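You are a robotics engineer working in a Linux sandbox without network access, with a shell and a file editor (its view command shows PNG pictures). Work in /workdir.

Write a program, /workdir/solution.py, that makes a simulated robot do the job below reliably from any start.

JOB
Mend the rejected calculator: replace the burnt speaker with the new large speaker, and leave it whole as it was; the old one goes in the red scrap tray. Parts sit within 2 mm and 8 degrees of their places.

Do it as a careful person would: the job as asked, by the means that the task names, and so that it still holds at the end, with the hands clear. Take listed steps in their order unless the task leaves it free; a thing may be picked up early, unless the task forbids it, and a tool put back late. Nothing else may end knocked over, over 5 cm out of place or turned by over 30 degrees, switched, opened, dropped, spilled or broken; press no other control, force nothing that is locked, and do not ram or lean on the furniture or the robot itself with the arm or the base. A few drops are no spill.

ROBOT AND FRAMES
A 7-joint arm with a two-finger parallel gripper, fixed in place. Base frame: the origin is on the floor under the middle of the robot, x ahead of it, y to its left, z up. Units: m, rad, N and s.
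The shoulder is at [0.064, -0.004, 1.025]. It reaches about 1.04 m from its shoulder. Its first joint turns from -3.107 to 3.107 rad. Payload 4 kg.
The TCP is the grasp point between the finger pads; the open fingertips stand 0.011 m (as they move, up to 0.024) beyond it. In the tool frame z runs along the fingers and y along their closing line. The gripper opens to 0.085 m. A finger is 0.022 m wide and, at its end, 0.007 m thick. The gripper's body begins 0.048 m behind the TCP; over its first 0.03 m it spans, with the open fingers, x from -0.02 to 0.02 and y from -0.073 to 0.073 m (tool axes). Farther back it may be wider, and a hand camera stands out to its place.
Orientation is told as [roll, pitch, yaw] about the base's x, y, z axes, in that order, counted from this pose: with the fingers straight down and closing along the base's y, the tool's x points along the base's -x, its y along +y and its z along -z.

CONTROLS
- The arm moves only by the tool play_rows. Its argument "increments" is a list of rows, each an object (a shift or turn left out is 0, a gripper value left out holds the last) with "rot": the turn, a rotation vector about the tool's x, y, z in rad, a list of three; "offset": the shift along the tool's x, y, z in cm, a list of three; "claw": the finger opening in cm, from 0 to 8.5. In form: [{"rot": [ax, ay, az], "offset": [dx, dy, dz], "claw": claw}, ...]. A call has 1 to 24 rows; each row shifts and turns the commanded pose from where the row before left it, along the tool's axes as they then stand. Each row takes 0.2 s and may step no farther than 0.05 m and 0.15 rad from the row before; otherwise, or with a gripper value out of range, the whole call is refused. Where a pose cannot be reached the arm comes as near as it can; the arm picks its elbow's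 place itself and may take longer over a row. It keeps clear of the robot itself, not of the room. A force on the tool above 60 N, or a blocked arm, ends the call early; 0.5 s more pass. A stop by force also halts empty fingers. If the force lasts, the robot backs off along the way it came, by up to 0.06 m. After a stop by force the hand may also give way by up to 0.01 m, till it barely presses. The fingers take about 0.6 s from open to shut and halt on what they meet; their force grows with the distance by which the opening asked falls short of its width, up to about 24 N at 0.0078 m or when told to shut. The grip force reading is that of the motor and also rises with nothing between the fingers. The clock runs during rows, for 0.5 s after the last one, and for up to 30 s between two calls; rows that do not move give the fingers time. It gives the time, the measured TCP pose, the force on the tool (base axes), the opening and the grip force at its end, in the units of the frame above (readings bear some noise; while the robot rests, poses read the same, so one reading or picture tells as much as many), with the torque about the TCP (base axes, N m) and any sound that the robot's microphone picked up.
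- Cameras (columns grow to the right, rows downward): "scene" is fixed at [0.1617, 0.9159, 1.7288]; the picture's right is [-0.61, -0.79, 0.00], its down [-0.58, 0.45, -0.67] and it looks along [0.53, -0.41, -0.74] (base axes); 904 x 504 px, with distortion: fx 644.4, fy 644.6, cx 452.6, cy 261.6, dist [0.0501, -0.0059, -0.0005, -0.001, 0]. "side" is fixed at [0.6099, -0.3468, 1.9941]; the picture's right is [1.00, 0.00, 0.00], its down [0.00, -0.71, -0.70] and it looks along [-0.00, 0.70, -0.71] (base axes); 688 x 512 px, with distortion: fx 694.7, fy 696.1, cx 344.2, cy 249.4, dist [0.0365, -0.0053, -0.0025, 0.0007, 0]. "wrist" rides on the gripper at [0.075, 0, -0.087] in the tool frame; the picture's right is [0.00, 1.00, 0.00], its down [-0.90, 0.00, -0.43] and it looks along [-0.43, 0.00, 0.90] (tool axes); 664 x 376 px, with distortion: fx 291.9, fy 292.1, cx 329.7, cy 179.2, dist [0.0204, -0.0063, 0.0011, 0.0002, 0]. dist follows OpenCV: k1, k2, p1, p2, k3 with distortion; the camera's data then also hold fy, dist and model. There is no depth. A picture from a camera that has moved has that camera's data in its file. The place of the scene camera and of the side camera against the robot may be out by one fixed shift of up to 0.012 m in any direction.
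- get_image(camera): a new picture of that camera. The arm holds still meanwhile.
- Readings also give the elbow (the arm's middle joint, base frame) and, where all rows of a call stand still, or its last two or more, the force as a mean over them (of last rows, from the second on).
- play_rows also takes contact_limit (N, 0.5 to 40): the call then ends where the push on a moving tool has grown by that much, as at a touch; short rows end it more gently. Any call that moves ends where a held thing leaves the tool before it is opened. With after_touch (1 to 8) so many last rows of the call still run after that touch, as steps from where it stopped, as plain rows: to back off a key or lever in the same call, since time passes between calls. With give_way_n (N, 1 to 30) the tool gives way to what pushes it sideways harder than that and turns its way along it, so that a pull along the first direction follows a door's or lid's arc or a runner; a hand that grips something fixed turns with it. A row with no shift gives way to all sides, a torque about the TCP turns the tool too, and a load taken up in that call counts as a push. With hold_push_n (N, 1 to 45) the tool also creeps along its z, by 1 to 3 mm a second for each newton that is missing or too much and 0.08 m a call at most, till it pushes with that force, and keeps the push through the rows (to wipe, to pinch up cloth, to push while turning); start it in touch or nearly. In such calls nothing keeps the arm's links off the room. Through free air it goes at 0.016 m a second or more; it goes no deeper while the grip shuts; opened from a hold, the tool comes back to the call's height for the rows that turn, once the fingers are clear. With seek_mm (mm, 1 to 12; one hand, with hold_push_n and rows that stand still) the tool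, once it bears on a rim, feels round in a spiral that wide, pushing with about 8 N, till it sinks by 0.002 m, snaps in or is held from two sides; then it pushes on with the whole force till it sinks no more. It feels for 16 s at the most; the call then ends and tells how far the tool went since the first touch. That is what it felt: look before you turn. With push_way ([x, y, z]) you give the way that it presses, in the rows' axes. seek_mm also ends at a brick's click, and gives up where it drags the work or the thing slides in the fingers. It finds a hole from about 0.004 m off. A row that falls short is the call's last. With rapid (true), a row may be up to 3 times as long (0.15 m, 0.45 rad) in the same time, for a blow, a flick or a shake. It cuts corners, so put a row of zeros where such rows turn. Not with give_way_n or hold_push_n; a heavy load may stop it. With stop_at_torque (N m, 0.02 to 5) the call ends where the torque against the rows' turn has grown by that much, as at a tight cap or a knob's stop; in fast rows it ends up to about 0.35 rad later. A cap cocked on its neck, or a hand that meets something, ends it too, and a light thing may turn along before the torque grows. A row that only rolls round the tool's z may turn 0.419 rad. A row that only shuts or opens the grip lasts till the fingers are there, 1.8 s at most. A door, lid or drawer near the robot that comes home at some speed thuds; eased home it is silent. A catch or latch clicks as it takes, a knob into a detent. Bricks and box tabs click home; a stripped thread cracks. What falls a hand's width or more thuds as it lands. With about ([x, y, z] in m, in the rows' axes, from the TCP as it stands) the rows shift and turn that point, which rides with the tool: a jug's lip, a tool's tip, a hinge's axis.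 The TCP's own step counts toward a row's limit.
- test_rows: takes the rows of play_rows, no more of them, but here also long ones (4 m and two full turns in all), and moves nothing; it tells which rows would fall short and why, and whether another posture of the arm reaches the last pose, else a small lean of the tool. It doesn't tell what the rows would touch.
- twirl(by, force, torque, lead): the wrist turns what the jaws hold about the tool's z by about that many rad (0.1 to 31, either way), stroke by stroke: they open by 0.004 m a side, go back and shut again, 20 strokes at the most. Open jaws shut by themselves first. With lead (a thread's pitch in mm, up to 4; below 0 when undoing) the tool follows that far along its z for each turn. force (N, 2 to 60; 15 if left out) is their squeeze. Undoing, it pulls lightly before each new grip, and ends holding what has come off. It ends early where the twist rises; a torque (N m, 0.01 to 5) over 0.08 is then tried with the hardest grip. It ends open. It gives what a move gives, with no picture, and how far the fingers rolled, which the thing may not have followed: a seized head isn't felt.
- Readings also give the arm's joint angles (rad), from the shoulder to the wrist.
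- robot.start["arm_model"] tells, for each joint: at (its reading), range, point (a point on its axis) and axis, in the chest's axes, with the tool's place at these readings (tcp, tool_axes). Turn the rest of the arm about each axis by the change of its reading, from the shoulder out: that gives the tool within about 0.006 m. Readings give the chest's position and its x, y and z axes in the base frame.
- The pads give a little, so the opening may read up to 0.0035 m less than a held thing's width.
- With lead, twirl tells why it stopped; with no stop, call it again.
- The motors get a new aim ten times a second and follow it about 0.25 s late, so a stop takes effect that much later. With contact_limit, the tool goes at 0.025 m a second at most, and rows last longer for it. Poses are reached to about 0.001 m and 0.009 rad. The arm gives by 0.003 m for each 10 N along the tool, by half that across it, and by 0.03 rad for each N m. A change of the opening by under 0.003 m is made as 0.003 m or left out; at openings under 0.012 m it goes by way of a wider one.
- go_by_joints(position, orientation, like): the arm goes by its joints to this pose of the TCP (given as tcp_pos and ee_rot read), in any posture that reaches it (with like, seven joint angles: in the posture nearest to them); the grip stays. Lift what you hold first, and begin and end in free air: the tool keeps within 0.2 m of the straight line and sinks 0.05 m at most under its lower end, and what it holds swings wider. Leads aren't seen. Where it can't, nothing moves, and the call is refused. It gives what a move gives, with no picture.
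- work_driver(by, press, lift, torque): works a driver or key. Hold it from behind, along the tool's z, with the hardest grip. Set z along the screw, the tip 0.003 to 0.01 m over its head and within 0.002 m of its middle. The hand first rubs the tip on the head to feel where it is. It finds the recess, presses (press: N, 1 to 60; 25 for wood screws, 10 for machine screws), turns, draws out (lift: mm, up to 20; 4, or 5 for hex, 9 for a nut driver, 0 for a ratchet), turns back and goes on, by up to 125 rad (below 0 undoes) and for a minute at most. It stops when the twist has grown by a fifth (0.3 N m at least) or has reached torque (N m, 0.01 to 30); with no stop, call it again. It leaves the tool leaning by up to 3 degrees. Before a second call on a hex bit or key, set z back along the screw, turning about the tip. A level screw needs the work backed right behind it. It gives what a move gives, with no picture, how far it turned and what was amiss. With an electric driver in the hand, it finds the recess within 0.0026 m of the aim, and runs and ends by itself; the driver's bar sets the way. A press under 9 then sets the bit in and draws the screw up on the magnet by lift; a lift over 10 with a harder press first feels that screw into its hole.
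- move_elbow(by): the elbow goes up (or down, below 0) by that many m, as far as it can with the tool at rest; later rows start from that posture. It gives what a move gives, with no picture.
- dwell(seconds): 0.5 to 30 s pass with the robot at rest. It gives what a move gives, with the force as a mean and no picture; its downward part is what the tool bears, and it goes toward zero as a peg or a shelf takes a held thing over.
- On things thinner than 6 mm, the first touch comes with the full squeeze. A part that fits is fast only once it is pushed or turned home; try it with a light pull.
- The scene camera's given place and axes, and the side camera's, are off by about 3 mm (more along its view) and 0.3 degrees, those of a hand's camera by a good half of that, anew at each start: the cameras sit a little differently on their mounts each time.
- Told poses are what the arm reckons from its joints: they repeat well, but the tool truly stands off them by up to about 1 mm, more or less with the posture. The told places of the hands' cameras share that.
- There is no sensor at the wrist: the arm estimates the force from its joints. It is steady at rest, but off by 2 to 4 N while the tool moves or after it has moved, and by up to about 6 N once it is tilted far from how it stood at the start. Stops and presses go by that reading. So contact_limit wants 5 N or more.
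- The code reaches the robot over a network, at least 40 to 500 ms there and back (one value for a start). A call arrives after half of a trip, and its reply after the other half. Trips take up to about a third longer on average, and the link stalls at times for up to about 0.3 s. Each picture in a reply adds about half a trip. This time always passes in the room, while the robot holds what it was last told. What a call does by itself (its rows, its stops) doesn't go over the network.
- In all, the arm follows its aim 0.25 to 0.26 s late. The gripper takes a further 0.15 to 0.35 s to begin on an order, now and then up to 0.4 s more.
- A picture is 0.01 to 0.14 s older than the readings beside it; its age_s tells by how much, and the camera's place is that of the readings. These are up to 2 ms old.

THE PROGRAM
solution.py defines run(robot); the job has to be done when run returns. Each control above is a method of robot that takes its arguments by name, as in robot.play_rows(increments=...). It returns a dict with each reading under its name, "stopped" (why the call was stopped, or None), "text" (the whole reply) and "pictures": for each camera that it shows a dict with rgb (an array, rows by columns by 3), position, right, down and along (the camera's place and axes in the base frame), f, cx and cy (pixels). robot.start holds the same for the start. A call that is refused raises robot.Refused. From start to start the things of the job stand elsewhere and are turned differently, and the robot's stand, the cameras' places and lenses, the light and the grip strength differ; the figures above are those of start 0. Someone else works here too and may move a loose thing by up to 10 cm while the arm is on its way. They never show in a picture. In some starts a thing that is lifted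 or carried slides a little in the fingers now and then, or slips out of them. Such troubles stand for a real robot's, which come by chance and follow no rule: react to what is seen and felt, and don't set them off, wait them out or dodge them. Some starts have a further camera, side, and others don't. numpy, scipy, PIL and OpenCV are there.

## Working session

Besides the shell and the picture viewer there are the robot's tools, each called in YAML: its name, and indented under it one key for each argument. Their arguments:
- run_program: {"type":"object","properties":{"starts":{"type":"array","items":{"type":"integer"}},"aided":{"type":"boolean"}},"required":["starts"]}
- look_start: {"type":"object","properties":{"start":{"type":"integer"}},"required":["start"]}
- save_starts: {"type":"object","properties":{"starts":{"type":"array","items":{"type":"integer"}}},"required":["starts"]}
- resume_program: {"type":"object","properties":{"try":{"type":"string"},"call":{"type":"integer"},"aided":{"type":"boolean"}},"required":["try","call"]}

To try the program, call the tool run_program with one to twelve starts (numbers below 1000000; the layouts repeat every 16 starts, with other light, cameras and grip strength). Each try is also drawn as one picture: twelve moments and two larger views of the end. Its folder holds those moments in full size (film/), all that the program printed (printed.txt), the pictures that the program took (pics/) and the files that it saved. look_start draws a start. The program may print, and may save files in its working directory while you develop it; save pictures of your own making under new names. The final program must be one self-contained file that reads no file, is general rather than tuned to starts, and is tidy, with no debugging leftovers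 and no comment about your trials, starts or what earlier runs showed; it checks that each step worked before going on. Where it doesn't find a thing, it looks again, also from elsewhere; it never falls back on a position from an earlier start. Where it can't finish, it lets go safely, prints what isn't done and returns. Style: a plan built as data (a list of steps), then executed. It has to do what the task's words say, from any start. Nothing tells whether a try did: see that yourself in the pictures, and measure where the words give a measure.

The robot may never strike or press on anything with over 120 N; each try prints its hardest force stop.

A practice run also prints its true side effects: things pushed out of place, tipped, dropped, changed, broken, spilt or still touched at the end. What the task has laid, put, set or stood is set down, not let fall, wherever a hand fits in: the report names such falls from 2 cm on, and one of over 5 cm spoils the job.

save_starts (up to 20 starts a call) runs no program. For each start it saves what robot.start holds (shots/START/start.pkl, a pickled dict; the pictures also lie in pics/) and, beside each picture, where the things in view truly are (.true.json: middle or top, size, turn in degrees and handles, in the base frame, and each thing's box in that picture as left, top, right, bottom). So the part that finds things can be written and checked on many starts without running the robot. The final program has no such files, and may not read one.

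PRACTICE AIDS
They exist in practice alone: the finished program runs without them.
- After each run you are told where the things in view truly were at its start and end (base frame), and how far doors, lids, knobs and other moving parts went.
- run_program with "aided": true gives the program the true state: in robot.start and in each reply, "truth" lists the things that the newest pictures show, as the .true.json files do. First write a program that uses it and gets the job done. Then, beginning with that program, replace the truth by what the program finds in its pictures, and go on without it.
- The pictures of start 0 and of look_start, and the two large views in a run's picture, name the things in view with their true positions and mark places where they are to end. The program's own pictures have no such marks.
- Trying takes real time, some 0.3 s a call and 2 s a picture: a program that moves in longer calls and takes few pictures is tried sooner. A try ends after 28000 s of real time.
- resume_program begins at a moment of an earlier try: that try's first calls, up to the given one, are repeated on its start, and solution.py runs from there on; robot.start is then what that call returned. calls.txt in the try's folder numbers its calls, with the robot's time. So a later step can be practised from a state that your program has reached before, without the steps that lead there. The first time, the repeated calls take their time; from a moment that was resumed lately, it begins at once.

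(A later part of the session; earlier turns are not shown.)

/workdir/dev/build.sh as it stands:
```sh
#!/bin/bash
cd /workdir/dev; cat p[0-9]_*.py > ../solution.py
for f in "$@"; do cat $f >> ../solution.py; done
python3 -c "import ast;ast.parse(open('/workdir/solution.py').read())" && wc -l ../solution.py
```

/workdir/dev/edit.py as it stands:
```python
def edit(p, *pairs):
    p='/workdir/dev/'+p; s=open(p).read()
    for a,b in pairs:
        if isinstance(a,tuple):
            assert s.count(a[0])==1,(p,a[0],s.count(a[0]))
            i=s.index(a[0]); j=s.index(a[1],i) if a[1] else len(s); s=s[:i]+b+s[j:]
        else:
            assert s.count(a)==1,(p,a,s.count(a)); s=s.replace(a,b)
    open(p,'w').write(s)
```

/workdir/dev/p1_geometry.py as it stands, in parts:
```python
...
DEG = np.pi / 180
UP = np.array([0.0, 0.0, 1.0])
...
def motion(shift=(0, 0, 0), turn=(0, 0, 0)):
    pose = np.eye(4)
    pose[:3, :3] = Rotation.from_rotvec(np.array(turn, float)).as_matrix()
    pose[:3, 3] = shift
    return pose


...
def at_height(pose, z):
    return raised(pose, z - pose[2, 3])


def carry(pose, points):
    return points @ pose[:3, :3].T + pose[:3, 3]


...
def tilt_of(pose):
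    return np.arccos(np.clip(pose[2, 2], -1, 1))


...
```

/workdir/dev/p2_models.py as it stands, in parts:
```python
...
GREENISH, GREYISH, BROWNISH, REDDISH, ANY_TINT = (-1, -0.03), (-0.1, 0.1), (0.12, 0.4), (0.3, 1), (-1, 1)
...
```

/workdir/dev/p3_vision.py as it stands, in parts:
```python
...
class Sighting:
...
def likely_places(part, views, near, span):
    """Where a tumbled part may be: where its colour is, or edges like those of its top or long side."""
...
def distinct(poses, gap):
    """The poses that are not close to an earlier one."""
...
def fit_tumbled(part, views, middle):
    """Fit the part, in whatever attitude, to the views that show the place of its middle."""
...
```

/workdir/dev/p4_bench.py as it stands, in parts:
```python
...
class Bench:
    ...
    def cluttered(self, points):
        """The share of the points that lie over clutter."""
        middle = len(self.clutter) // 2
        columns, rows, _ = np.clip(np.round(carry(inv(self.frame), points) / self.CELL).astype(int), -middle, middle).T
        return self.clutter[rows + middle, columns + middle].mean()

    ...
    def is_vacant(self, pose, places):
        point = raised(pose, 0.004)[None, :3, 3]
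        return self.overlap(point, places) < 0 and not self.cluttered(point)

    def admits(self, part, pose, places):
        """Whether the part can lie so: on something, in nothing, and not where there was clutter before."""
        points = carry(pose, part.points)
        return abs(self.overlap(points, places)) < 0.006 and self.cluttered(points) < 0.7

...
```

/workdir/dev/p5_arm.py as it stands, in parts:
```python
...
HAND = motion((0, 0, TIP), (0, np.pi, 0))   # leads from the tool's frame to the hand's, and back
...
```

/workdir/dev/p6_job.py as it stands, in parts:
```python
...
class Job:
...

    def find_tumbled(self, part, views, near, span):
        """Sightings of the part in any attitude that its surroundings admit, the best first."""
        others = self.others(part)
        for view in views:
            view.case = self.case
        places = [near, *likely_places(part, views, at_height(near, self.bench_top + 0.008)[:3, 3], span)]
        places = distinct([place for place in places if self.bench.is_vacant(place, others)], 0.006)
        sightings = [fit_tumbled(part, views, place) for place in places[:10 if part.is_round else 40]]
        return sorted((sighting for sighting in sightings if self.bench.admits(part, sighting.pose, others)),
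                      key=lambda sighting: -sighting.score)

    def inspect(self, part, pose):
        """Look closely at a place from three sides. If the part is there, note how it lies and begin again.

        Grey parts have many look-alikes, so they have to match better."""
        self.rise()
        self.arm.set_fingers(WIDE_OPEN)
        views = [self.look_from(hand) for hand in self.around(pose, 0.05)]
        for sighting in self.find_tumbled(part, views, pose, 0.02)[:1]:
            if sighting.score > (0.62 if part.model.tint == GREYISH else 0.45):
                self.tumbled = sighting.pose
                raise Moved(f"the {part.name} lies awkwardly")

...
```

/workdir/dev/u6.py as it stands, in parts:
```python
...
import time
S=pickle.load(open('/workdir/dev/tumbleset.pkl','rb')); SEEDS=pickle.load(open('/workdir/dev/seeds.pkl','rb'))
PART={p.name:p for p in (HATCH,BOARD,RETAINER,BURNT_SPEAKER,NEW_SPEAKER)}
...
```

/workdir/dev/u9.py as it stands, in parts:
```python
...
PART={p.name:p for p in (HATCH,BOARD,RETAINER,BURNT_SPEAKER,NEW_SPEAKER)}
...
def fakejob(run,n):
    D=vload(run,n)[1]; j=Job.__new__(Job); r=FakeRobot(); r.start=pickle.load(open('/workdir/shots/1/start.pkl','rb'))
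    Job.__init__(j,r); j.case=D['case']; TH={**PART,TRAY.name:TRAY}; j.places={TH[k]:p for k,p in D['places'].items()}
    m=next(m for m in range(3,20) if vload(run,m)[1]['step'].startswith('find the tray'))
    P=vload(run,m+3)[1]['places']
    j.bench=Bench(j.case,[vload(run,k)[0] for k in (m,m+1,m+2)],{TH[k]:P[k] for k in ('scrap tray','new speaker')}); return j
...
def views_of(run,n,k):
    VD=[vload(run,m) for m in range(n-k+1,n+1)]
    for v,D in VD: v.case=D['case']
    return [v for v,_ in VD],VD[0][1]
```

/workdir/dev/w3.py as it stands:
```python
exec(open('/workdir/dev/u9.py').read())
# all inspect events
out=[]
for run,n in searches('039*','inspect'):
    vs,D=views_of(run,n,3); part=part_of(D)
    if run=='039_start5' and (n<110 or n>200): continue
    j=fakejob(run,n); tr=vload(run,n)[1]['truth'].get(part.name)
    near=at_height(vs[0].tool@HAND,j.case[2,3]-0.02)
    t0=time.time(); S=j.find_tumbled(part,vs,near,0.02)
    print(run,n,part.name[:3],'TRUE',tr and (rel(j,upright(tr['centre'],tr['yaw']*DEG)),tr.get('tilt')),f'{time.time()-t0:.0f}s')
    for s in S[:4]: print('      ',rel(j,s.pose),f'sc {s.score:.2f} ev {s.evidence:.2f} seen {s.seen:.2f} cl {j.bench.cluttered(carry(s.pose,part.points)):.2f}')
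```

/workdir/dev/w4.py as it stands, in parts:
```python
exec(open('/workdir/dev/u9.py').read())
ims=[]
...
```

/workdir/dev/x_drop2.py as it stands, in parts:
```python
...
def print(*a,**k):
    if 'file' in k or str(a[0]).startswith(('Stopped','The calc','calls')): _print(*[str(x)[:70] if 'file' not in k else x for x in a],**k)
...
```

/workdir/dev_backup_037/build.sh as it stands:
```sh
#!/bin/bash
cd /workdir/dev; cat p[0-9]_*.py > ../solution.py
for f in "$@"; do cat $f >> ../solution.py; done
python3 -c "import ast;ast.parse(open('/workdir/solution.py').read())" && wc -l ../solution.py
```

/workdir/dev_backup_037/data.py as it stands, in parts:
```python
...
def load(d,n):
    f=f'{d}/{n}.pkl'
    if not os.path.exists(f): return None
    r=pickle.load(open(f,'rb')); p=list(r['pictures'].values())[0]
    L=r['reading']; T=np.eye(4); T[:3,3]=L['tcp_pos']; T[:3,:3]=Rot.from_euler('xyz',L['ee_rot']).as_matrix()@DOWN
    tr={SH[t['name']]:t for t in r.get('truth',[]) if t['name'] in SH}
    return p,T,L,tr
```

View /workdir/pics/z.png

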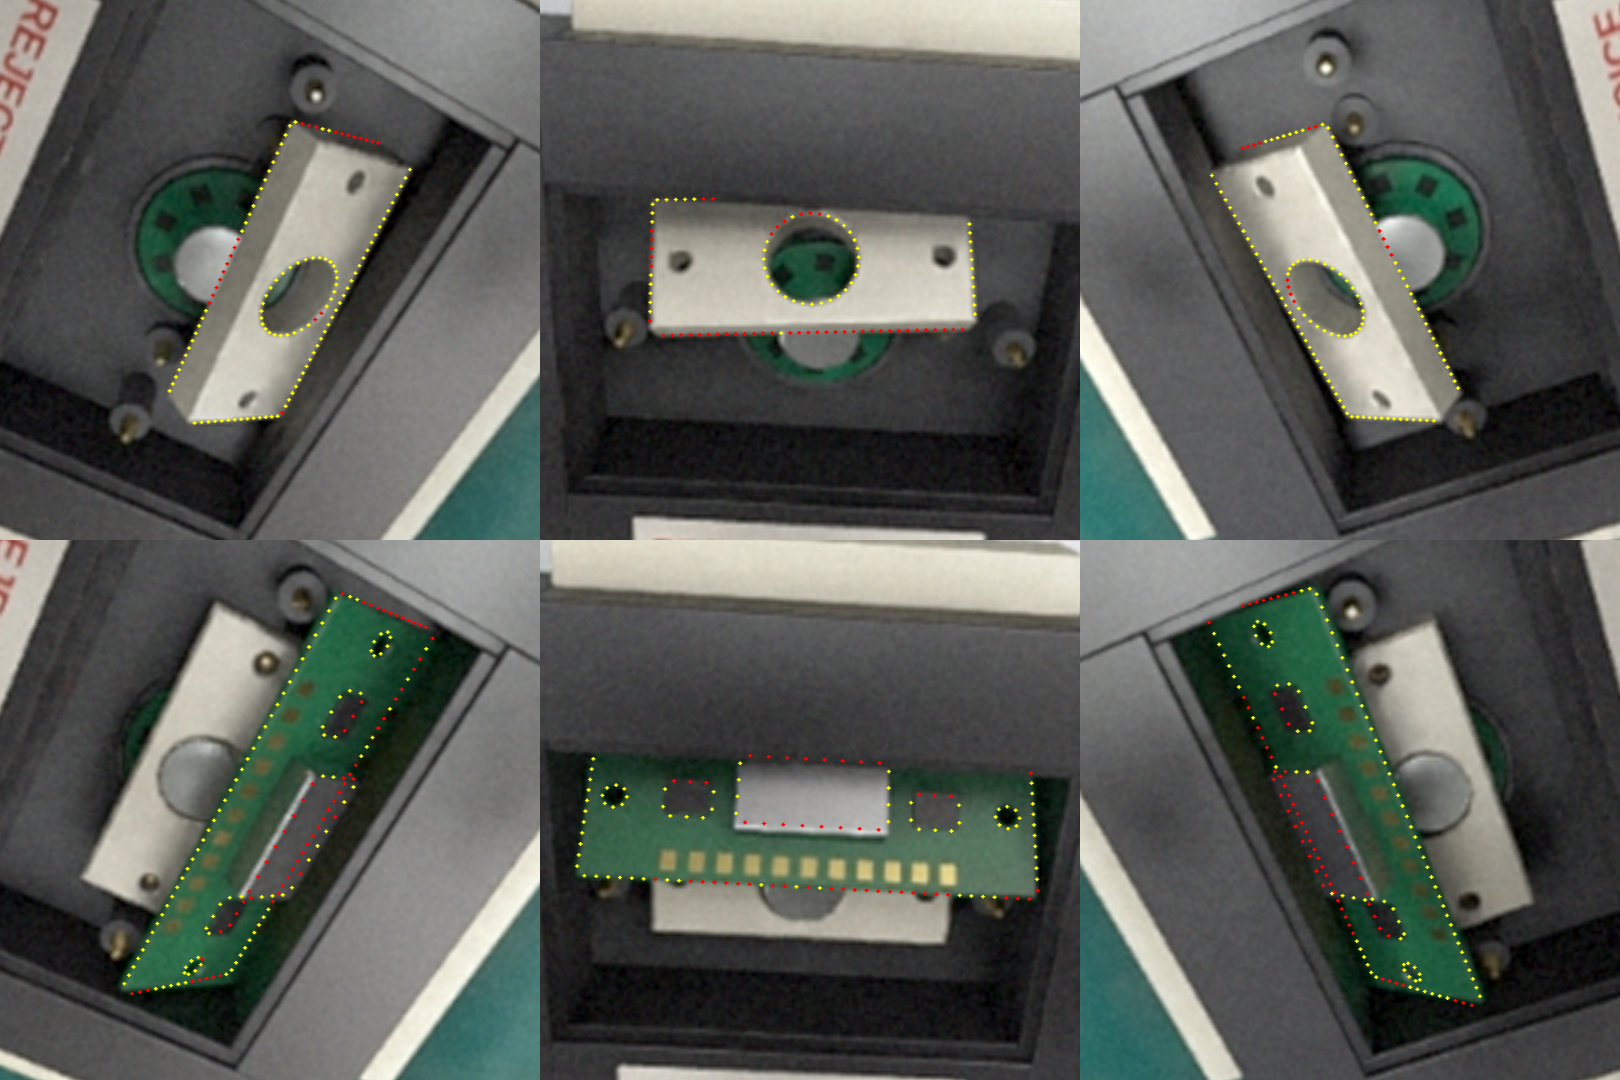

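```bash
cd /workdir; cat > dev/w5.py <<'E'
import sys
PARITY=int(sys.argv.pop())
exec(open('/workdir/dev/u9.py').read())
cv2.setNumThreads(1)
S=pickle.load(open('/workdir/dev/tumbleset.pkl','rb')); out={}
for i,(run,n,name,t) in enumerate(S):
    if i%2!=PARITY: continue
    try: j=fakejob(run,n)
    except Exception as e: print(i,run,'skip',repr(e)[:50],flush=True); continue
    views,D=views_of(run,n,5); part=PART[name]
    near=at_height(views[0].tool@HAND,D['case'][2,3]+0.01); t0=time.time()
    R=j.find_tumbled(part,views,near,0.16)
    out[i]=[(s.pose,s.match,s.seen,j.bench.cluttered(carry(s.pose,part.points))) for s in R]
    pickle.dump(out,open(f'/workdir/dev/w5_{PARITY}.pkl','wb')); print(i,run,name,len(R),f'{time.time()-t0:.0f}s',flush=True)
E
export OMP_NUM_THREADS=1 OPENBLAS_NUM_THREADS=1; (python3 dev/w5.py 0 > dev/w5_0.log 2>&1 &) ; python3 dev/w5.py 1 > dev/w5_1.log 2>&1; sleep 5; tail -3 dev/w5_0.log dev/w5_1.log
```

```text
Still running in the background as job /tmp/bash_jobs.1000/0908fa636aa6 (pid 9735).
```

```bash
cd /workdir; sleep 60; tail -n 2 dev/w5_0.log; tail -n 2 dev/w5_1.log; grep -c skip dev/w5_?.log; cat > dev/w6.py <<'E'
exec(open('/workdir/dev/u9.py').read())
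S=pickle.load(open('/workdir/dev/tumbleset.pkl','rb')); O={**pickle.load(open('/workdir/dev/w5_0.pkl','rb')),**pickle.load(open('/workdir/dev/w5_1.pkl','rb'))}
for i in sorted(O):
    run,n,name,t=S[i]; part=PART[name]; R=[(Sighting(p,m,s),c) for p,m,s,c in O[i]]
    def rank(key):
        P=distinct([s.pose for s,c in sorted(R,key=lambda r:-key(r[0]))],0.025)
        for k,p in enumerate(P):
            if t and norm(carry(p,part.size[2]/2*UP)-t['centre'])<0.012: return k
    tr=[(s,c) for s,c in R if t and norm(carry(s.pose,part.size[2]/2*UP)-t['centre'])<0.012]; fa=[(s,c) for s,c in R if not any(s is x for x,_ in tr)]
    f=lambda L: '-' if not L else f'{L[0][0].score:.2f}/t{tilt_of(L[0][0].pose)/DEG:.0f}/c{L[0][1]:.1f}'
    print(i,name[:3],t and t['tilt'],rank(lambda s:s.score),rank(lambda s:s.evidence),f(tr),f(fa),end=' | ' if i%2==0 else '\n')
E
python3 dev/w6.py
```

```text
66 038_start8 retainer 17 35s
68 038_start9 new speaker 4 16s
65 038_start6 new speaker 7 21s
67 038_start9 new speaker 4 14s
dev/w5_0.log:3
dev/w5_1.log:2
0 bur 131 0 0 0.71/t131/c0.0 0.00/t125/c0.0 | 1 bur 180 0 0 0.66/t169/c0.0 0.00/t84/c0.0
2 new 131 0 0 0.58/t131/c0.0 0.24/t84/c0.0 | 3 bur 180 0 0 0.79/t170/c0.0 0.00/t81/c0.0
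4 bur 180 0 0 0.74/t170/c0.0 0.00/t99/c0.0 | 5 bur 180 0 0 0.75/t170/c0.0 0.00/t122/c0.0
6 bur 180 0 0 0.73/t171/c0.0 0.00/t122/c0.0 | 7 bur 131 0 0 0.67/t129/c0.0 0.00/t94/c0.0
8 bur 180 0 0 0.79/t171/c0.0 - | 9 bur 180 0 0 0.78/t170/c0.0 0.00/t108/c0.0
10 bur 180 0 0 0.78/t170/c0.0 0.00/t69/c0.3 | 11 bur 180 0 0 0.78/t170/c0.0 0.00/t107/c0.0
12 bur 180 0 0 0.80/t171/c0.0 0.00/t132/c0.0 | 13 bur 180 0 0 0.78/t170/c0.0 0.00/t76/c0.0
14 bur 180 0 0 0.75/t171/c0.0 0.00/t96/c0.0 | 15 bur 180 0 0 0.76/t169/c0.0 0.00/t114/c0.0
16 bur 180 0 0 0.75/t168/c0.0 0.00/t87/c0.0 | 17 bur 180 0 0 0.77/t167/c0.0 0.00/t84/c0.0
18 bur 180 0 0 0.79/t168/c0.0 0.00/t101/c0.0 | 19 bur 180 0 0 0.76/t170/c0.0 0.00/t74/c0.0
20 bur 180 0 0 0.78/t177/c0.0 0.00/t122/c0.0 | 21 new 180 0 0 0.93/t171/c0.0 -
22 new 130 0 0 0.87/t129/c0.0 - | 23 bur 180 0 0 0.81/t170/c0.0 0.00/t93/c0.0
24 bur 180 0 0 0.83/t176/c0.0 0.00/t132/c0.0 | 25 new 180 0 0 0.97/t171/c0.0 0.23/t116/c0.0
26 new 130 0 0 0.89/t129/c0.0 0.15/t147/c0.0 | 27 voi None None None - 0.93/t167/c0.0
33 voi 180 0 0 0.94/t180/c0.0 0.51/t180/c0.0
34 voi 180 0 0 0.95/t180/c0.0 0.51/t180/c0.0 | 35 voi 180 0 0 0.94/t180/c0.0 0.50/t180/c0.0
36 voi 180 0 0 0.93/t180/c0.0 0.51/t180/c0.0 | 37 voi 180 0 0 0.96/t180/c0.0 0.51/t179/c0.0
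38 bur 131 0 0 0.76/t132/c0.0 0.36/t86/c0.2 | 39 new 131 0 0 0.74/t131/c0.0 -
40 bur 180 0 0 0.68/t176/c0.0 - | 41 new 180 0 0 0.87/t172/c0.0 -
42 new 130 0 0 0.84/t129/c0.0 0.33/t120/c0.0 | 43 new 180 0 0 0.95/t171/c0.0 0.16/t157/c0.0
44 new 130 0 0 0.89/t129/c0.0 - | 45 bur 180 0 0 0.47/t174/c0.0 0.00/t89/c0.0
46 bur 180 0 0 0.77/t176/c0.0 0.00/t122/c0.0 | 47 new 178 0 0 0.84/t171/c0.0 -
48 new 178 0 0 0.80/t170/c0.0 - | 49 bur 180 0 0 0.60/t170/c0.0 0.25/t91/c0.5
50 bur 180 0 0 0.81/t178/c0.0 0.00/t122/c0.0 | 51 bur 39 0 0 0.75/t39/c0.0 0.28/t104/c0.0
52 new None None None - 0.76/t131/c0.0 | 53 voi None None None - 0.52/t49/c0.0
54 ret 38 0 0 0.73/t139/c0.0 0.73/t43/c0.4 | 55 new 180 0 0 0.82/t171/c0.0 0.30/t167/c0.0
56 new 131 0 0 0.80/t123/c0.0 - | 57 new 12 0 0 0.71/t12/c0.0 0.33/t169/c0.0
58 new 131 0 0 0.81/t130/c0.0 0.00/t54/c0.6 | 59 new 130 0 0 0.64/t129/c0.0 -
60 new 54 0 0 0.39/t52/c0.0 0.28/t88/c0.0 | 61 new 130 0 0 0.81/t124/c0.0 0.28/t173/c0.0
62 new 180 0 0 0.88/t170/c0.0 - | 63 new 131 0 0 0.82/t130/c0.0 -
64 new 180 0 0 0.97/t171/c0.0 - | 65 new 131 0 0 0.88/t130/c0.0 -
66 ret 90 0 0 0.69/t89/c0.0 0.52/t54/c0.0 | 67 new 45 0 0 0.69/t44/c0.0 0.37/t122/c0.0
68 new 61 0 0 0.75/t60/c0.0 0.29/t128/c0.0 | 
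```

```bash
cd /workdir; python3 - <<'E'
exec(open('/workdir/dev/edit.py').read())
edit('p6_job.py',(("    def find_tumbled(self","    def inspect"),'''    def find_tumbled(self, part, views, near, span):
        """Sightings of the part in any attitude that its surroundings admit, the best first.

        A second round starts from the middles of the best ones of the first."""
        others, sightings = self.others(part), []
        for view in views:
            view.case = self.case
        places = [near, *likely_places(part, views, at_height(near, self.bench_top + 0.008)[:3, 3], span)]
        places = distinct([place for place in places if self.bench.is_vacant(place, others)], 0.006)
        for count in (10 if part.is_round else 40, 2):
            found = [fit_tumbled(part, views, place) for place in places[:count]]
            sightings += [one for one in found if one.score > 0.3 and self.bench.admits(part, one.pose, others)]
            sightings.sort(key=lambda sighting: -sighting.evidence)
            places = [sighting.pose @ motion(0.004 * UP) for sighting in sightings]
        return sightings

'''),("(0.62 if part.model.tint == GREYISH else 0.45)","(0.66 if part.model.tint == GREYISH else 0.45)"))
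edit('p4_bench.py',("self.cluttered(points) < 0.7","self.cluttered(points) < (0.7 if part.is_round else 0.35)"))
E
sed -i "s/if run=='039_start5' and.*/if run=='039_start5' or part.is_round: continue/; s/S\[:4\]/S[:2]/" dev/w3.py; python3 dev/w3.py
```

```text
039_start0 68 ret TRUE ('(39,-16,-4 y-11 t0)', 31) 12s
       (42,-17,-8 y169 t32) sc 0.89 ev 0.35 seen 0.71 cl 0.00
       (42,-17,-8 y169 t32) sc 0.89 ev 0.35 seen 0.71 cl 0.00
039_start0 81 ret TRUE None 14s
039_start0 84 ret TRUE None 33s
       (-170,-9,-26 y-180 t71) sc 0.43 ev 0.02 seen 0.60 cl 0.00
       (-170,-9,-26 y-180 t71) sc 0.43 ev 0.02 seen 0.60 cl 0.00
039_start0 87 ret TRUE None 32s
       (-149,-57,-29 y90 t61) sc 0.43 ev 0.02 seen 0.60 cl 0.00
       (-149,-58,-29 y90 t60) sc 0.43 ev 0.02 seen 0.60 cl 0.00
039_start1 48 ret TRUE ('(-36,13,0 y-12 t0)', 16) 16s
       (-37,14,-6 y-12 t16) sc 0.92 ev 0.37 seen 0.71 cl 0.00
       (-37,14,-6 y168 t16) sc 0.92 ev 0.37 seen 0.71 cl 0.00
039_start2 87 ret TRUE ('(-41,16,-2 y-25 t0)', 35) 12s
       (-39,17,3 y-25 t144) sc 0.85 ev 0.32 seen 0.71 cl 0.00
       (-39,17,3 y155 t144) sc 0.84 ev 0.32 seen 0.71 cl 0.00
039_start2 100 ret TRUE None 13s
039_start2 103 ret TRUE None 11s
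039_start3 62 ret TRUE ('(1,6,-15 y-2 t0)', 26) 17s
       (1,4,-19 y-2 t27) sc 0.89 ev 0.35 seen 0.71 cl 0.00
       (1,9,-10 y-2 t152) sc 0.88 ev 0.35 seen 0.71 cl 0.00
039_start3 69 ret TRUE ('(-0,3,-15 y3 t0)', 26) 17s
       (0,6,-10 y3 t152) sc 0.85 ev 0.32 seen 0.71 cl 0.00
       (0,6,-10 y3 t152) sc 0.85 ev 0.32 seen 0.71 cl 0.00
039_start3 79 ret TRUE ('(173,-90,-26 y-38 t0)', 90) 36s
       (170,-93,-25 y142 t90) sc 0.88 ev 0.27 seen 0.56 cl 0.00
       (177,-85,-25 y-38 t90) sc 0.86 ev 0.26 seen 0.56 cl 0.00
039_start8 45 ret TRUE ('(41,-17,-4 y-6 t0)', 31) 12s
       (42,-17,-9 y174 t31) sc 0.82 ev 0.30 seen 0.71 cl 0.00
       (37,-17,0 y174 t149) sc 0.78 ev 0.27 seen 0.71 cl 0.00
039_start8 56 ret TRUE ('(-1,16,-17 y5 t0)', 37) 18s
       (-3,19,-13 y5 t141) sc 0.76 ev 0.24 seen 0.66 cl 0.00
       (-2,15,-17 y-175 t59) sc 0.70 ev 0.16 seen 0.52 cl 0.00
039_start8 87 voi TRUE ('(3,20,-14 y-0 t0)', 39) 10s
       (1,16,-18 y180 t47) sc 0.53 ev 0.10 seen 0.75 cl 0.00
       (1,18,-17 y-0 t132) sc 0.57 ev 0.09 seen 0.53 cl 0.00
```

```bash
cd /workdir; dev/build.sh harness.py; df -h /workdir | tail -1
```

```text
1690 ../solution.py
/dev/vda        252G   11G   71G  14% /
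```

run_program:
  starts: [158,159,160,161,162,163,164,165,166,167,168,169]

```text
start 158: the program ran to its end; ended at 299 s after 235 calls; force stops 0; side effects: none; picture: runs/040_start158/film.png
truly, at the start (base frame, m): large speaker middle [0.497, 0.344, 0.767], turned 161.0 degrees; service hatch middle [0.499, 0.484, 0.804], turned -45.0 degrees; red scrap tray top [0.623, 0.314, 0.764], turned -79.0 degrees; rejected calculator middle [0.499, 0.484, 0.783], turned -45.0 degrees
truly, at the end (base frame, m): large speaker middle [0.498, 0.484, 0.777], turned -136.0 degrees; service hatch middle [0.498, 0.484, 0.804], turned -45.0 degrees; burnt speaker middle [0.622, 0.314, 0.771], turned -35.0 degrees; red scrap tray top [0.623, 0.314, 0.764], turned -79.0 degrees; rejected calculator middle [0.498, 0.484, 0.783], turned -45.0 degrees; scrap tray middle [0.623, 0.314, 0.772], turned -79.0 degrees; marker pen middle [0.679, 0.608, 0.769], turned -39.0 degrees; hand brush middle [0.736, 0.452, 0.799], turned -42.0 degrees; cross screwdriver middle [0.728, 0.658, 0.775], turned -49.0 degrees; pliers middle [0.781, 0.708, 0.768], turned -37.0 degrees; desk fan vanes middle [0.537, 0.877, 1.025], turned to 0.0 degrees (shut 0.0, open 180.0); desk fan speed dial middle [0.508, 0.873, 0.807], turned to 0.0 degrees (shut 0.0, open 120.0); desk fan middle [0.578, 0.885, 0.959], turned -80.0 degrees
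truly, parts that move: desk fan vanes turns from 0 (shut) to 180 (open) degrees: 0 at the start, 0 to 0 on the way, 0 at the end; desk fan speed dial turns from 0 (shut) to 120 (open) degrees: 0 at the start, 0 to 0 on the way, 0 at the end; top drawer unit drawer slides from 0 (shut) to 455 (open) mm: 0 at the start, 0 to 0 on the way, 0 at the end
The calculator has its new speaker and is whole again; the burnt one is in the scrap tray.
calls 235 pics 49 t 299 cpu 13

start 159: the program ran to its end; ended at 333 s after 227 calls; force stops 1, the hardest at 60 N; side effects: none; picture: runs/040_start159/film.png
truly, at the start (base frame, m): large speaker middle [0.383, 0.451, 0.767], turned 50.0 degrees; service hatch middle [0.463, 0.52, 0.804], turned -45.0 degrees; red scrap tray top [0.537, 0.359, 0.764], turned -45.0 degrees; rejected calculator middle [0.463, 0.52, 0.783], turned -45.0 degrees
truly, at the end (base frame, m): large speaker middle [0.462, 0.52, 0.777], turned 0.0 degrees; service hatch middle [0.463, 0.52, 0.804], turned -45.0 degrees; burnt speaker middle [0.537, 0.36, 0.771], turned -44.0 degrees; red scrap tray top [0.537, 0.359, 0.764], turned -45.0 degrees; rejected calculator middle [0.463, 0.52, 0.783], turned -45.0 degrees; scrap tray middle [0.537, 0.359, 0.772], turned -45.0 degrees; marker pen middle [0.643, 0.644, 0.769], turned -39.0 degrees; hand brush middle [0.7, 0.488, 0.799], turned -42.0 degrees; cross screwdriver middle [0.693, 0.693, 0.775], turned -49.0 degrees; pliers middle [0.745, 0.743, 0.768], turned -37.0 degrees; desk fan vanes middle [0.501, 0.913, 1.025], turned to 0.0 degrees (shut 0.0, open 180.0); desk fan speed dial middle [0.473, 0.908, 0.807], turned to 0.0 degrees (shut 0.0, open 120.0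); desk fan middle [0.542, 0.92, 0.959], turned -80.0 degrees
truly, parts that move: desk fan vanes turns from 0 (shut) to 180 (open) degrees: 0 at the start, 0 to 0 on the way, 0 at the end; desk fan speed dial turns from 0 (shut) to 120 (open) degrees: 0 at the start, 0 to 0 on the way, 0 at the end; top drawer unit drawer slides from 0 (shut) to 455 (open) mm: 0 at the start, 0 to 0 on the way, 0 at the end
put the new speaker in: stopped in row 1: the force on the tool passed its limit at 60 N (the readings are from after the stop); the commanded pose is now the measured one
The calculator has its new speaker and is whole again; the burnt one is in the scrap tray.
calls 227 pics 53 t 332 cpu 16

start 160: the program ran to its end; ended at 335 s after 224 calls; force stops 0; side effects: none; picture: runs/040_start160/film.png
truly, at the start (base frame, m): large speaker middle [0.501, 0.382, 0.767], turned -126.0 degrees; service hatch middle [0.463, 0.52, 0.804], turned -45.0 degrees; red scrap tray top [0.643, 0.385, 0.764], turned -67.0 degrees; rejected calculator middle [0.463, 0.52, 0.783], turned -45.0 degrees
truly, at the end (base frame, m): large speaker middle [0.463, 0.52, 0.777], turned -135.0 degrees; service hatch middle [0.462, 0.52, 0.804], turned -45.0 degrees; burnt speaker middle [0.644, 0.386, 0.771], turned -68.0 degrees; red scrap tray top [0.644, 0.385, 0.764], turned -67.0 degrees; rejected calculator middle [0.462, 0.52, 0.783], turned -45.0 degrees; marker pen middle [0.643, 0.644, 0.769], turned -39.0 degrees; scrap tray middle [0.644, 0.385, 0.772], turned -67.0 degrees; hand brush middle [0.7, 0.488, 0.799], turned -42.0 degrees; cross screwdriver middle [0.693, 0.693, 0.775], turned -49.0 degrees; pliers middle [0.745,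 0.743, 0.768], turned -37.0 degrees; desk fan vanes middle [0.501, 0.913, 1.025], turned to 0.0 degrees (shut 0.0, open 180.0); desk fan speed dial middle [0.473, 0.908, 0.807], turned to 0.0 degrees (shut 0.0, open 120.0); desk fan middle [0.542, 0.92, 0.959], turned -80.0 degrees
truly, parts that move: desk fan vanes turns from 0 (shut) to 180 (open) degrees: 0 at the start, 0 to 0 on the way, 0 at the end; desk fan speed dial turns from 0 (shut) to 120 (open) degrees: 0 at the start, 0 to 0 on the way, 0 at the end; top drawer unit drawer slides from 0 (shut) to 455 (open) mm: 0 at the start, 0 to 0 on the way, 0 at the end
The calculator has its new speaker and is whole again; the burnt one is in the scrap tray.
calls 224 pics 51 t 335 cpu 16

start 161: the program ran to its end; ended at 347 s after 226 calls; force stops 0; side effects: none; picture: runs/040_start161/film.png
truly, at the start (base frame, m): large speaker middle [0.623, 0.212, 0.767], turned -28.0 degrees; service hatch middle [0.534, 0.379, 0.804], turned -45.0 degrees; red scrap tray top [0.718, 0.144, 0.764], turned -72.0 degrees; scrap tray middle [0.718, 0.144, 0.772], turned -72.0 degrees; rejected calculator middle [0.534, 0.379, 0.783], turned -45.0 degrees; hand brush middle [0.771, 0.347, 0.799], turned -42.0 degrees
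truly, at the end (base frame, m): large speaker middle [0.533, 0.378, 0.777], turned -45.0 degrees; service hatch middle [0.534, 0.378, 0.804], turned -45.0 degrees; burnt speaker middle [0.716, 0.144, 0.771], turned -27.0 degrees; red scrap tray top [0.718, 0.144, 0.764], turned -72.0 degrees; rejected calculator middle [0.534, 0.378, 0.783], turned -45.0 degrees; marker pen middle [0.714, 0.502, 0.769], turned -39.0 degrees; hand brush middle [0.771, 0.347, 0.799], turned -42.0 degrees; cross screwdriver middle [0.763, 0.552, 0.775], turned -49.0 degrees; scrap tray middle [0.718, 0.144, 0.772], turned -72.0 degrees; pliers middle [0.816, 0.602, 0.768], turned -37.0 degrees; desk fan vanes middle [0.572, 0.772, 1.025], turned to 0.0 degrees (shut 0.0, open 180.0); desk fan speed dial middle [0.544, 0.767, 0.807], turned to 0.0 degrees (shut 0.0, open 120.0); desk fan middle [0.613, 0.779, 0.959], turned -80.0 degrees
truly, parts that move: desk fan vanes turns from 0 (shut) to 180 (open) degrees: 0 at the start, 0 to 0 on the way, 0 at the end; desk fan speed dial turns from 0 (shut) to 120 (open) degrees: 0 at the start, 0 to 0 on the way, 0 at the end; top drawer unit drawer slides from 0 (shut) to 455 (open) mm: 0 at the start, 0 to 0 on the way, 0 at the end
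put the new speaker in: the new speaker is not where it was
The calculator has its new speaker and is whole again; the burnt one is in the scrap tray.
calls 226 pics 53 t 347 cpu 15

start 162: the program ran to its end; ended at 316 s after 218 calls; force stops 0; side effects: none; picture: runs/040_start162/film.png
truly, at the start (base frame, m): large speaker middle [0.486, 0.338, 0.767], turned 91.0 degrees; service hatch middle [0.428, 0.484, 0.804], turned -45.0 degrees; red scrap tray top [0.597, 0.293, 0.764], turned -54.0 degrees; red reject bin middle [0.106, 0.813, 0.822], turned -45.0 degrees; rejected calculator middle [0.428, 0.484, 0.783], turned -45.0 degrees
truly, at the end (base frame, m): large speaker middle [0.427, 0.484, 0.777], turned 89.0 degrees; service hatch middle [0.428, 0.484, 0.804], turned -45.0 degrees; burnt speaker middle [0.598, 0.298, 0.771], turned -55.0 degrees; red scrap tray top [0.598, 0.293, 0.764], turned -54.0 degrees; rejected calculator middle [0.428, 0.484, 0.783], turned -45.0 degrees; marker pen middle [0.608, 0.608, 0.769], turned -39.0 degrees; hand brush middle [0.665, 0.452, 0.799], turned -42.0 degrees; scrap tray middle [0.598, 0.293, 0.772], turned -54.0 degrees; cross screwdriver middle [0.658, 0.658, 0.775], turned -49.0 degrees; pliers middle [0.71, 0.708, 0.768], turned -37.0 degrees; desk fan vanes middle [0.466, 0.877, 1.025], turned to 0.0 degrees (shut 0.0, open 180.0); desk fan speed dial middle [0.438, 0.873, 0.807], turned to 0.0 degrees (shut 0.0, open 120.0); desk fan middle [0.507, 0.885, 0.959], turned -80.0 degrees
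truly, parts that move: desk fan vanes turns from 0 (shut) to 180 (open) degrees: 0 at the start, 0 to 0 on the way, 0 at the end; desk fan speed dial turns from 0 (shut) to 120 (open) degrees: 0 at the start, 0 to 0 on the way, 0 at the end; top drawer unit drawer slides from 0 (shut) to 455 (open) mm: 0 at the start, 0 to 0 on the way, 0 at the end
The calculator has its new speaker and is whole again; the burnt one is in the scrap tray.
calls 218 pics 50 t 316 cpu 13

start 163: the program ran to its end; ended at 293 s after 215 calls; force stops 0; side effects: none; picture: runs/040_start163/film.png
truly, at the start (base frame, m): large speaker middle [0.562, 0.314, 0.767], turned 135.0 degrees; service hatch middle [0.498, 0.485, 0.804], turned -45.0 degrees; red scrap tray top [0.709, 0.288, 0.764], turned -33.0 degrees; rejected calculator middle [0.498, 0.485, 0.783], turned -45.0 degrees
truly, at the end (base frame, m): large speaker middle [0.499, 0.486, 0.777], turned -135.0 degrees; service hatch middle [0.499, 0.485, 0.804], turned -45.0 degrees; burnt speaker middle [0.711, 0.29, 0.771], turned -34.0 degrees; red scrap tray top [0.709, 0.288, 0.764], turned -33.0 degrees; rejected calculator middle [0.499, 0.485, 0.783], turned -45.0 degrees; marker pen middle [0.679, 0.608, 0.769], turned -39.0 degrees; hand brush middle [0.735, 0.453, 0.799], turned -42.0 degrees; cross screwdriver middle [0.728, 0.658, 0.775], turned -49.0 degrees; scrap tray middle [0.709, 0.288, 0.772], turned -33.0 degrees; pliers middle [0.781, 0.708, 0.768], turned -37.0 degrees; desk fan vanes middle [0.536, 0.878, 1.025], turned to 0.0 degrees (shut 0.0, open 180.0); desk fan speed dial middle [0.508, 0.873, 0.807], turned to 0.0 degrees (shut 0.0, open 120.0); desk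 fan middle [0.577, 0.885, 0.959], turned -80.0 degrees
truly, parts that move: desk fan vanes turns from 0 (shut) to 180 (open) degrees: 0 at the start, 0 to 0 on the way, 0 at the end; desk fan speed dial turns from 0 (shut) to 120 (open) degrees: 0 at the start, 0 to 0 on the way, 0 at the end; top drawer unit drawer slides from 0 (shut) to 455 (open) mm: 0 at the start, 0 to 0 on the way, 0 at the end
The calculator has its new speaker and is whole again; the burnt one is in the scrap tray.
calls 215 pics 50 t 293 cpu 16

start 164: the program ran to its end; ended at 253 s after 213 calls; force stops 0; side effects: none; picture: runs/040_start164/film.png
truly, at the start (base frame, m): large speaker middle [0.539, 0.33, 0.767], turned 27.0 degrees; service hatch middle [0.463, 0.52, 0.804], turned -45.0 degrees; red scrap tray top [0.614, 0.412, 0.764], turned -90.0 degrees
truly, at the end (base frame, m): large speaker middle [0.463, 0.521, 0.777], turned 91.0 degrees; service hatch middle [0.463, 0.52, 0.804], turned -45.0 degrees; burnt speaker middle [0.614, 0.414, 0.771], turned -45.0 degrees; red scrap tray top [0.614, 0.413, 0.764], turned -90.0 degrees; rejected calculator middle [0.463, 0.52, 0.783], turned -45.0 degrees; scrap tray middle [0.614, 0.413, 0.772], turned -90.0 degrees; marker pen middle [0.643, 0.644, 0.769], turned -39.0 degrees; hand brush middle [0.7, 0.488, 0.799], turned -42.0 degrees; cross screwdriver middle [0.693, 0.693, 0.775], turned -49.0 degrees; pliers middle [0.745, 0.743, 0.768], turned -37.0 degrees; desk fan vanes middle [0.501, 0.913, 1.025], turned to 0.0 degrees (shut 0.0, open 180.0); desk fan speed dial middle [0.473, 0.908, 0.807], turned to 0.0 degrees (shut 0.0, open 120.0); desk fan middle [0.542, 0.92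, 0.959], turned -80.0 degrees
truly, parts that move: desk fan vanes turns from 0 (shut) to 180 (open) degrees: 0 at the start, 0 to 0 on the way, 0 at the end; desk fan speed dial turns from 0 (shut) to 120 (open) degrees: 0 at the start, 0 to 0 on the way, 0 at the end; top drawer unit drawer slides from 0 (shut) to 455 (open) mm: 0 at the start, 0 to 0 on the way, 0 at the end
The calculator has its new speaker and is whole again; the burnt one is in the scrap tray.
calls 213 pics 49 t 253 cpu 15

start 165: the program ran to its end; ended at 255 s after 209 calls; force stops 0; side effects: none; picture: runs/040_start165/film.png
truly, at the start (base frame, m): large speaker middle [0.434, 0.295, 0.767], turned 1.0 degrees; service hatch middle [0.392, 0.449, 0.804], turned -45.0 degrees; red scrap tray top [0.567, 0.235, 0.764], turned -27.0 degrees; rejected calculator middle [0.392, 0.449, 0.783], turned -45.0 degrees
truly, at the end (base frame, m): large speaker middle [0.392, 0.449, 0.777], turned 90.0 degrees; service hatch middle [0.392, 0.449, 0.804], turned -45.0 degrees; burnt speaker middle [0.563, 0.234, 0.771], turned -27.0 degrees; red scrap tray top [0.567, 0.235, 0.764], turned -27.0 degrees; rejected calculator middle [0.392, 0.449, 0.783], turned -45.0 degrees; marker pen middle [0.573, 0.573, 0.769], turned -39.0 degrees; hand brush middle [0.629, 0.417, 0.799], turned -42.0 degrees; scrap tray middle [0.567, 0.235, 0.772], turned -27.0 degrees; cross screwdriver middle [0.622, 0.622, 0.775], turned -49.0 degrees; pliers middle [0.675, 0.672, 0.768], turned -37.0 degrees; desk fan vanes middle [0.43, 0.842, 1.025], turned to 0.0 degrees (shut 0.0, open 180.0); desk fan speed dial middle [0.402, 0.837, 0.807], turned to 0.0 degrees (shut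 0.0, open 120.0); desk fan middle [0.471, 0.85, 0.959], turned -80.0 degrees
truly, parts that move: desk fan vanes turns from 0 (shut) to 180 (open) degrees: 0 at the start, 0 to 0 on the way, 0 at the end; desk fan speed dial turns from 0 (shut) to 120 (open) degrees: 0 at the start, 0 to 0 on the way, 0 at the end; top drawer unit drawer slides from 0 (shut) to 455 (open) mm: 0 at the start, 0 to 0 on the way, 0 at the end
The calculator has its new speaker and is whole again; the burnt one is in the scrap tray.
calls 209 pics 49 t 255 cpu 14

start 166: the program ran to its end; ended at 319 s after 209 calls; force stops 0; side effects: none; picture: runs/040_start166/film.png
truly, at the start (base frame, m): large speaker middle [0.52, 0.276, 0.767], turned -174.0 degrees; service hatch middle [0.463, 0.449, 0.804], turned -45.0 degrees; red scrap tray top [0.63, 0.329, 0.764], turned -173.0 degrees; scrap tray middle [0.63, 0.329, 0.772], turned -173.0 degrees
truly, at the end (base frame, m): large speaker middle [0.463, 0.449, 0.777], turned -84.0 degrees; service hatch middle [0.463, 0.449, 0.804], turned -45.0 degrees; burnt speaker middle [0.631, 0.332, 0.771], turned -44.0 degrees; red scrap tray top [0.63, 0.329, 0.764], turned -173.0 degrees; rejected calculator middle [0.463, 0.449, 0.783], turned -45.0 degrees; scrap tray middle [0.63, 0.329, 0.772], turned -173.0 degrees; marker pen middle [0.643, 0.573, 0.769], turned -39.0 degrees; hand brush middle [0.7, 0.417, 0.799], turned -42.0 degrees; cross screwdriver middle [0.693, 0.623, 0.775], turned -49.0 degrees; pliers middle [0.745, 0.672, 0.768], turned -37.0 degrees; desk fan vanes middle [0.501, 0.842, 1.025], turned to 0.0 degrees (shut 0.0, open 180.0); desk fan speed dial middle [0.473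, 0.837, 0.807], turned to 0.0 degrees (shut 0.0, open 120.0); desk fan middle [0.542, 0.85, 0.959], turned -80.0 degrees
truly, parts that move: desk fan vanes turns from 0 (shut) to 180 (open) degrees: 0 at the start, 0 to 0 on the way, 0 at the end; desk fan speed dial turns from 0 (shut) to 120 (open) degrees: 0 at the start, 0 to 0 on the way, 0 at the end; top drawer unit drawer slides from 0 (shut) to 455 (open) mm: 0 at the start, 0 to 0 on the way, 0 at the end
The calculator has its new speaker and is whole again; the burnt one is in the scrap tray.
calls 209 pics 49 t 318 cpu 13

start 167: the program ran to its end; ended at 257 s after 217 calls; force stops 0; side effects: none; picture: runs/040_start167/film.png
truly, at the start (base frame, m): large speaker middle [0.601, 0.352, 0.767], turned 114.0 degrees; service hatch middle [0.534, 0.52, 0.804], turned -45.0 degrees; red scrap tray top [0.703, 0.424, 0.764], turned -49.0 degrees; rejected calculator middle [0.534, 0.52, 0.783], turned -45.0 degrees
truly, at the end (base frame, m): large speaker middle [0.534, 0.52, 0.777], turned 136.0 degrees; service hatch middle [0.534, 0.519, 0.804], turned -45.0 degrees; burnt speaker middle [0.702, 0.423, 0.771], turned -50.0 degrees; red scrap tray top [0.703, 0.424, 0.764], turned -49.0 degrees; rejected calculator middle [0.534, 0.519, 0.783], turned -45.0 degrees; scrap tray middle [0.703, 0.424, 0.772], turned -49.0 degrees; marker pen middle [0.714, 0.643, 0.769], turned -39.0 degrees; hand brush middle [0.771, 0.488, 0.799], turned -42.0 degrees; cross screwdriver middle [0.764, 0.693, 0.775], turned -49.0 degrees; pliers middle [0.816, 0.743, 0.768], turned -37.0 degrees; desk fan vanes middle [0.572, 0.913, 1.025], turned to 0.0 degrees (shut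 0.0, open 180.0); desk fan speed dial middle [0.544, 0.908, 0.807], turned to 0.0 degrees (shut 0.0, open 120.0); desk fan middle [0.613, 0.92, 0.959], turned -80.0 degrees
truly, parts that move: desk fan vanes turns from 0 (shut) to 180 (open) degrees: 0 at the start, 0 to 0 on the way, 0 at the end; desk fan speed dial turns from 0 (shut) to 120 (open) degrees: 0 at the start, 0 to 0 on the way, 0 at the end
The calculator has its new speaker and is whole again; the burnt one is in the scrap tray.
calls 217 pics 50 t 257 cpu 13

start 168: the program ran to its end; ended at 299 s after 210 calls; force stops 0; side effects: none; picture: runs/040_start168/film.png
truly, at the start (base frame, m): large speaker middle [0.543, 0.315, 0.767], turned -105.0 degrees; service hatch middle [0.428, 0.414, 0.804], turned -45.0 degrees; red scrap tray top [0.62, 0.235, 0.764], turned -26.0 degrees; rejected calculator middle [0.428, 0.414, 0.783], turned -45.0 degrees; red reject bin middle [0.106, 0.742, 0.822], turned -45.0 degrees
truly, at the end (base frame, m): large speaker middle [0.427, 0.413, 0.777], turned -90.0 degrees; service hatch middle [0.428, 0.413, 0.804], turned -45.0 degrees; burnt speaker middle [0.62, 0.233, 0.771], turned -27.0 degrees; red scrap tray top [0.62, 0.235, 0.764], turned -26.0 degrees; rejected calculator middle [0.428, 0.413, 0.783], turned -45.0 degrees; marker pen middle [0.608, 0.537, 0.769], turned -39.0 degrees; hand brush middle [0.665, 0.382, 0.799], turned -42.0 degrees; scrap tray middle [0.62, 0.235, 0.772], turned -26.0 degrees; cross screwdriver middle [0.658, 0.587, 0.775], turned -49.0 degrees; pliers middle [0.71, 0.637, 0.768], turned -37.0 degrees; desk fan vanes middle [0.466, 0.807, 1.025], turned to 0.0 degrees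 (shut 0.0, open 180.0); desk fan speed dial middle [0.438, 0.802, 0.807], turned to 0.0 degrees (shut 0.0, open 120.0); desk fan middle [0.507, 0.814, 0.959], turned -80.0 degrees
truly, parts that move: desk fan vanes turns from 0 (shut) to 180 (open) degrees: 0 at the start, 0 to 0 on the way, 0 at the end; desk fan speed dial turns from 0 (shut) to 120 (open) degrees: 0 at the start, 0 to 0 on the way, 0 at the end; top drawer unit drawer slides from 0 (shut) to 455 (open) mm: 0 at the start, 0 to 0 on the way, 0 at the end
The calculator has its new speaker and is whole again; the burnt one is in the scrap tray.
calls 210 pics 49 t 299 cpu 13

start 169: the program ran to its end; ended at 282 s after 225 calls; force stops 0; side effects: none; picture: runs/040_start169/film.png
truly, at the start (base frame, m): large speaker middle [0.525, 0.361, 0.767], turned -32.0 degrees; service hatch middle [0.463, 0.52, 0.804], turned -45.0 degrees; red scrap tray top [0.642, 0.405, 0.764], turned -60.0 degrees; rejected calculator middle [0.463, 0.52, 0.783], turned -45.0 degrees
truly, at the end (base frame, m): large speaker middle [0.462, 0.519, 0.777], turned -45.0 degrees; service hatch middle [0.463, 0.519, 0.804], turned -45.0 degrees; burnt speaker middle [0.644, 0.407, 0.771], turned -61.0 degrees; red scrap tray top [0.642, 0.405, 0.764], turned -60.0 degrees; rejected calculator middle [0.463, 0.519, 0.783], turned -45.0 degrees; scrap tray middle [0.642, 0.405, 0.772], turned -60.0 degrees; marker pen middle [0.643, 0.643, 0.769], turned -39.0 degrees; hand brush middle [0.7, 0.488, 0.799], turned -42.0 degrees; cross screwdriver middle [0.693, 0.693, 0.775], turned -49.0 degrees; pliers middle [0.746, 0.743, 0.768], turned -37.0 degrees; desk fan vanes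 middle [0.501, 0.913, 1.025], turned to 0.0 degrees (shut 0.0, open 180.0); desk fan speed dial middle [0.473, 0.908, 0.807], turned to 0.0 degrees (shut 0.0, open 120.0); desk fan middle [0.542, 0.92, 0.959], turned -80.0 degrees
truly, parts that move: desk fan vanes turns from 0 (shut) to 180 (open) degrees: 0 at the start, 0 to 0 on the way, 0 at the end; desk fan speed dial turns from 0 (shut) to 120 (open) degrees: 0 at the start, 0 to 0 on the way, 0 at the end; top drawer unit drawer slides from 0 (shut) to 455 (open) mm: 0 at the start, 0 to 0 on the way, 0 at the end
The calculator has its new speaker and is whole again; the burnt one is in the scrap tray.
calls 225 pics 50 t 282 cpu 16
```

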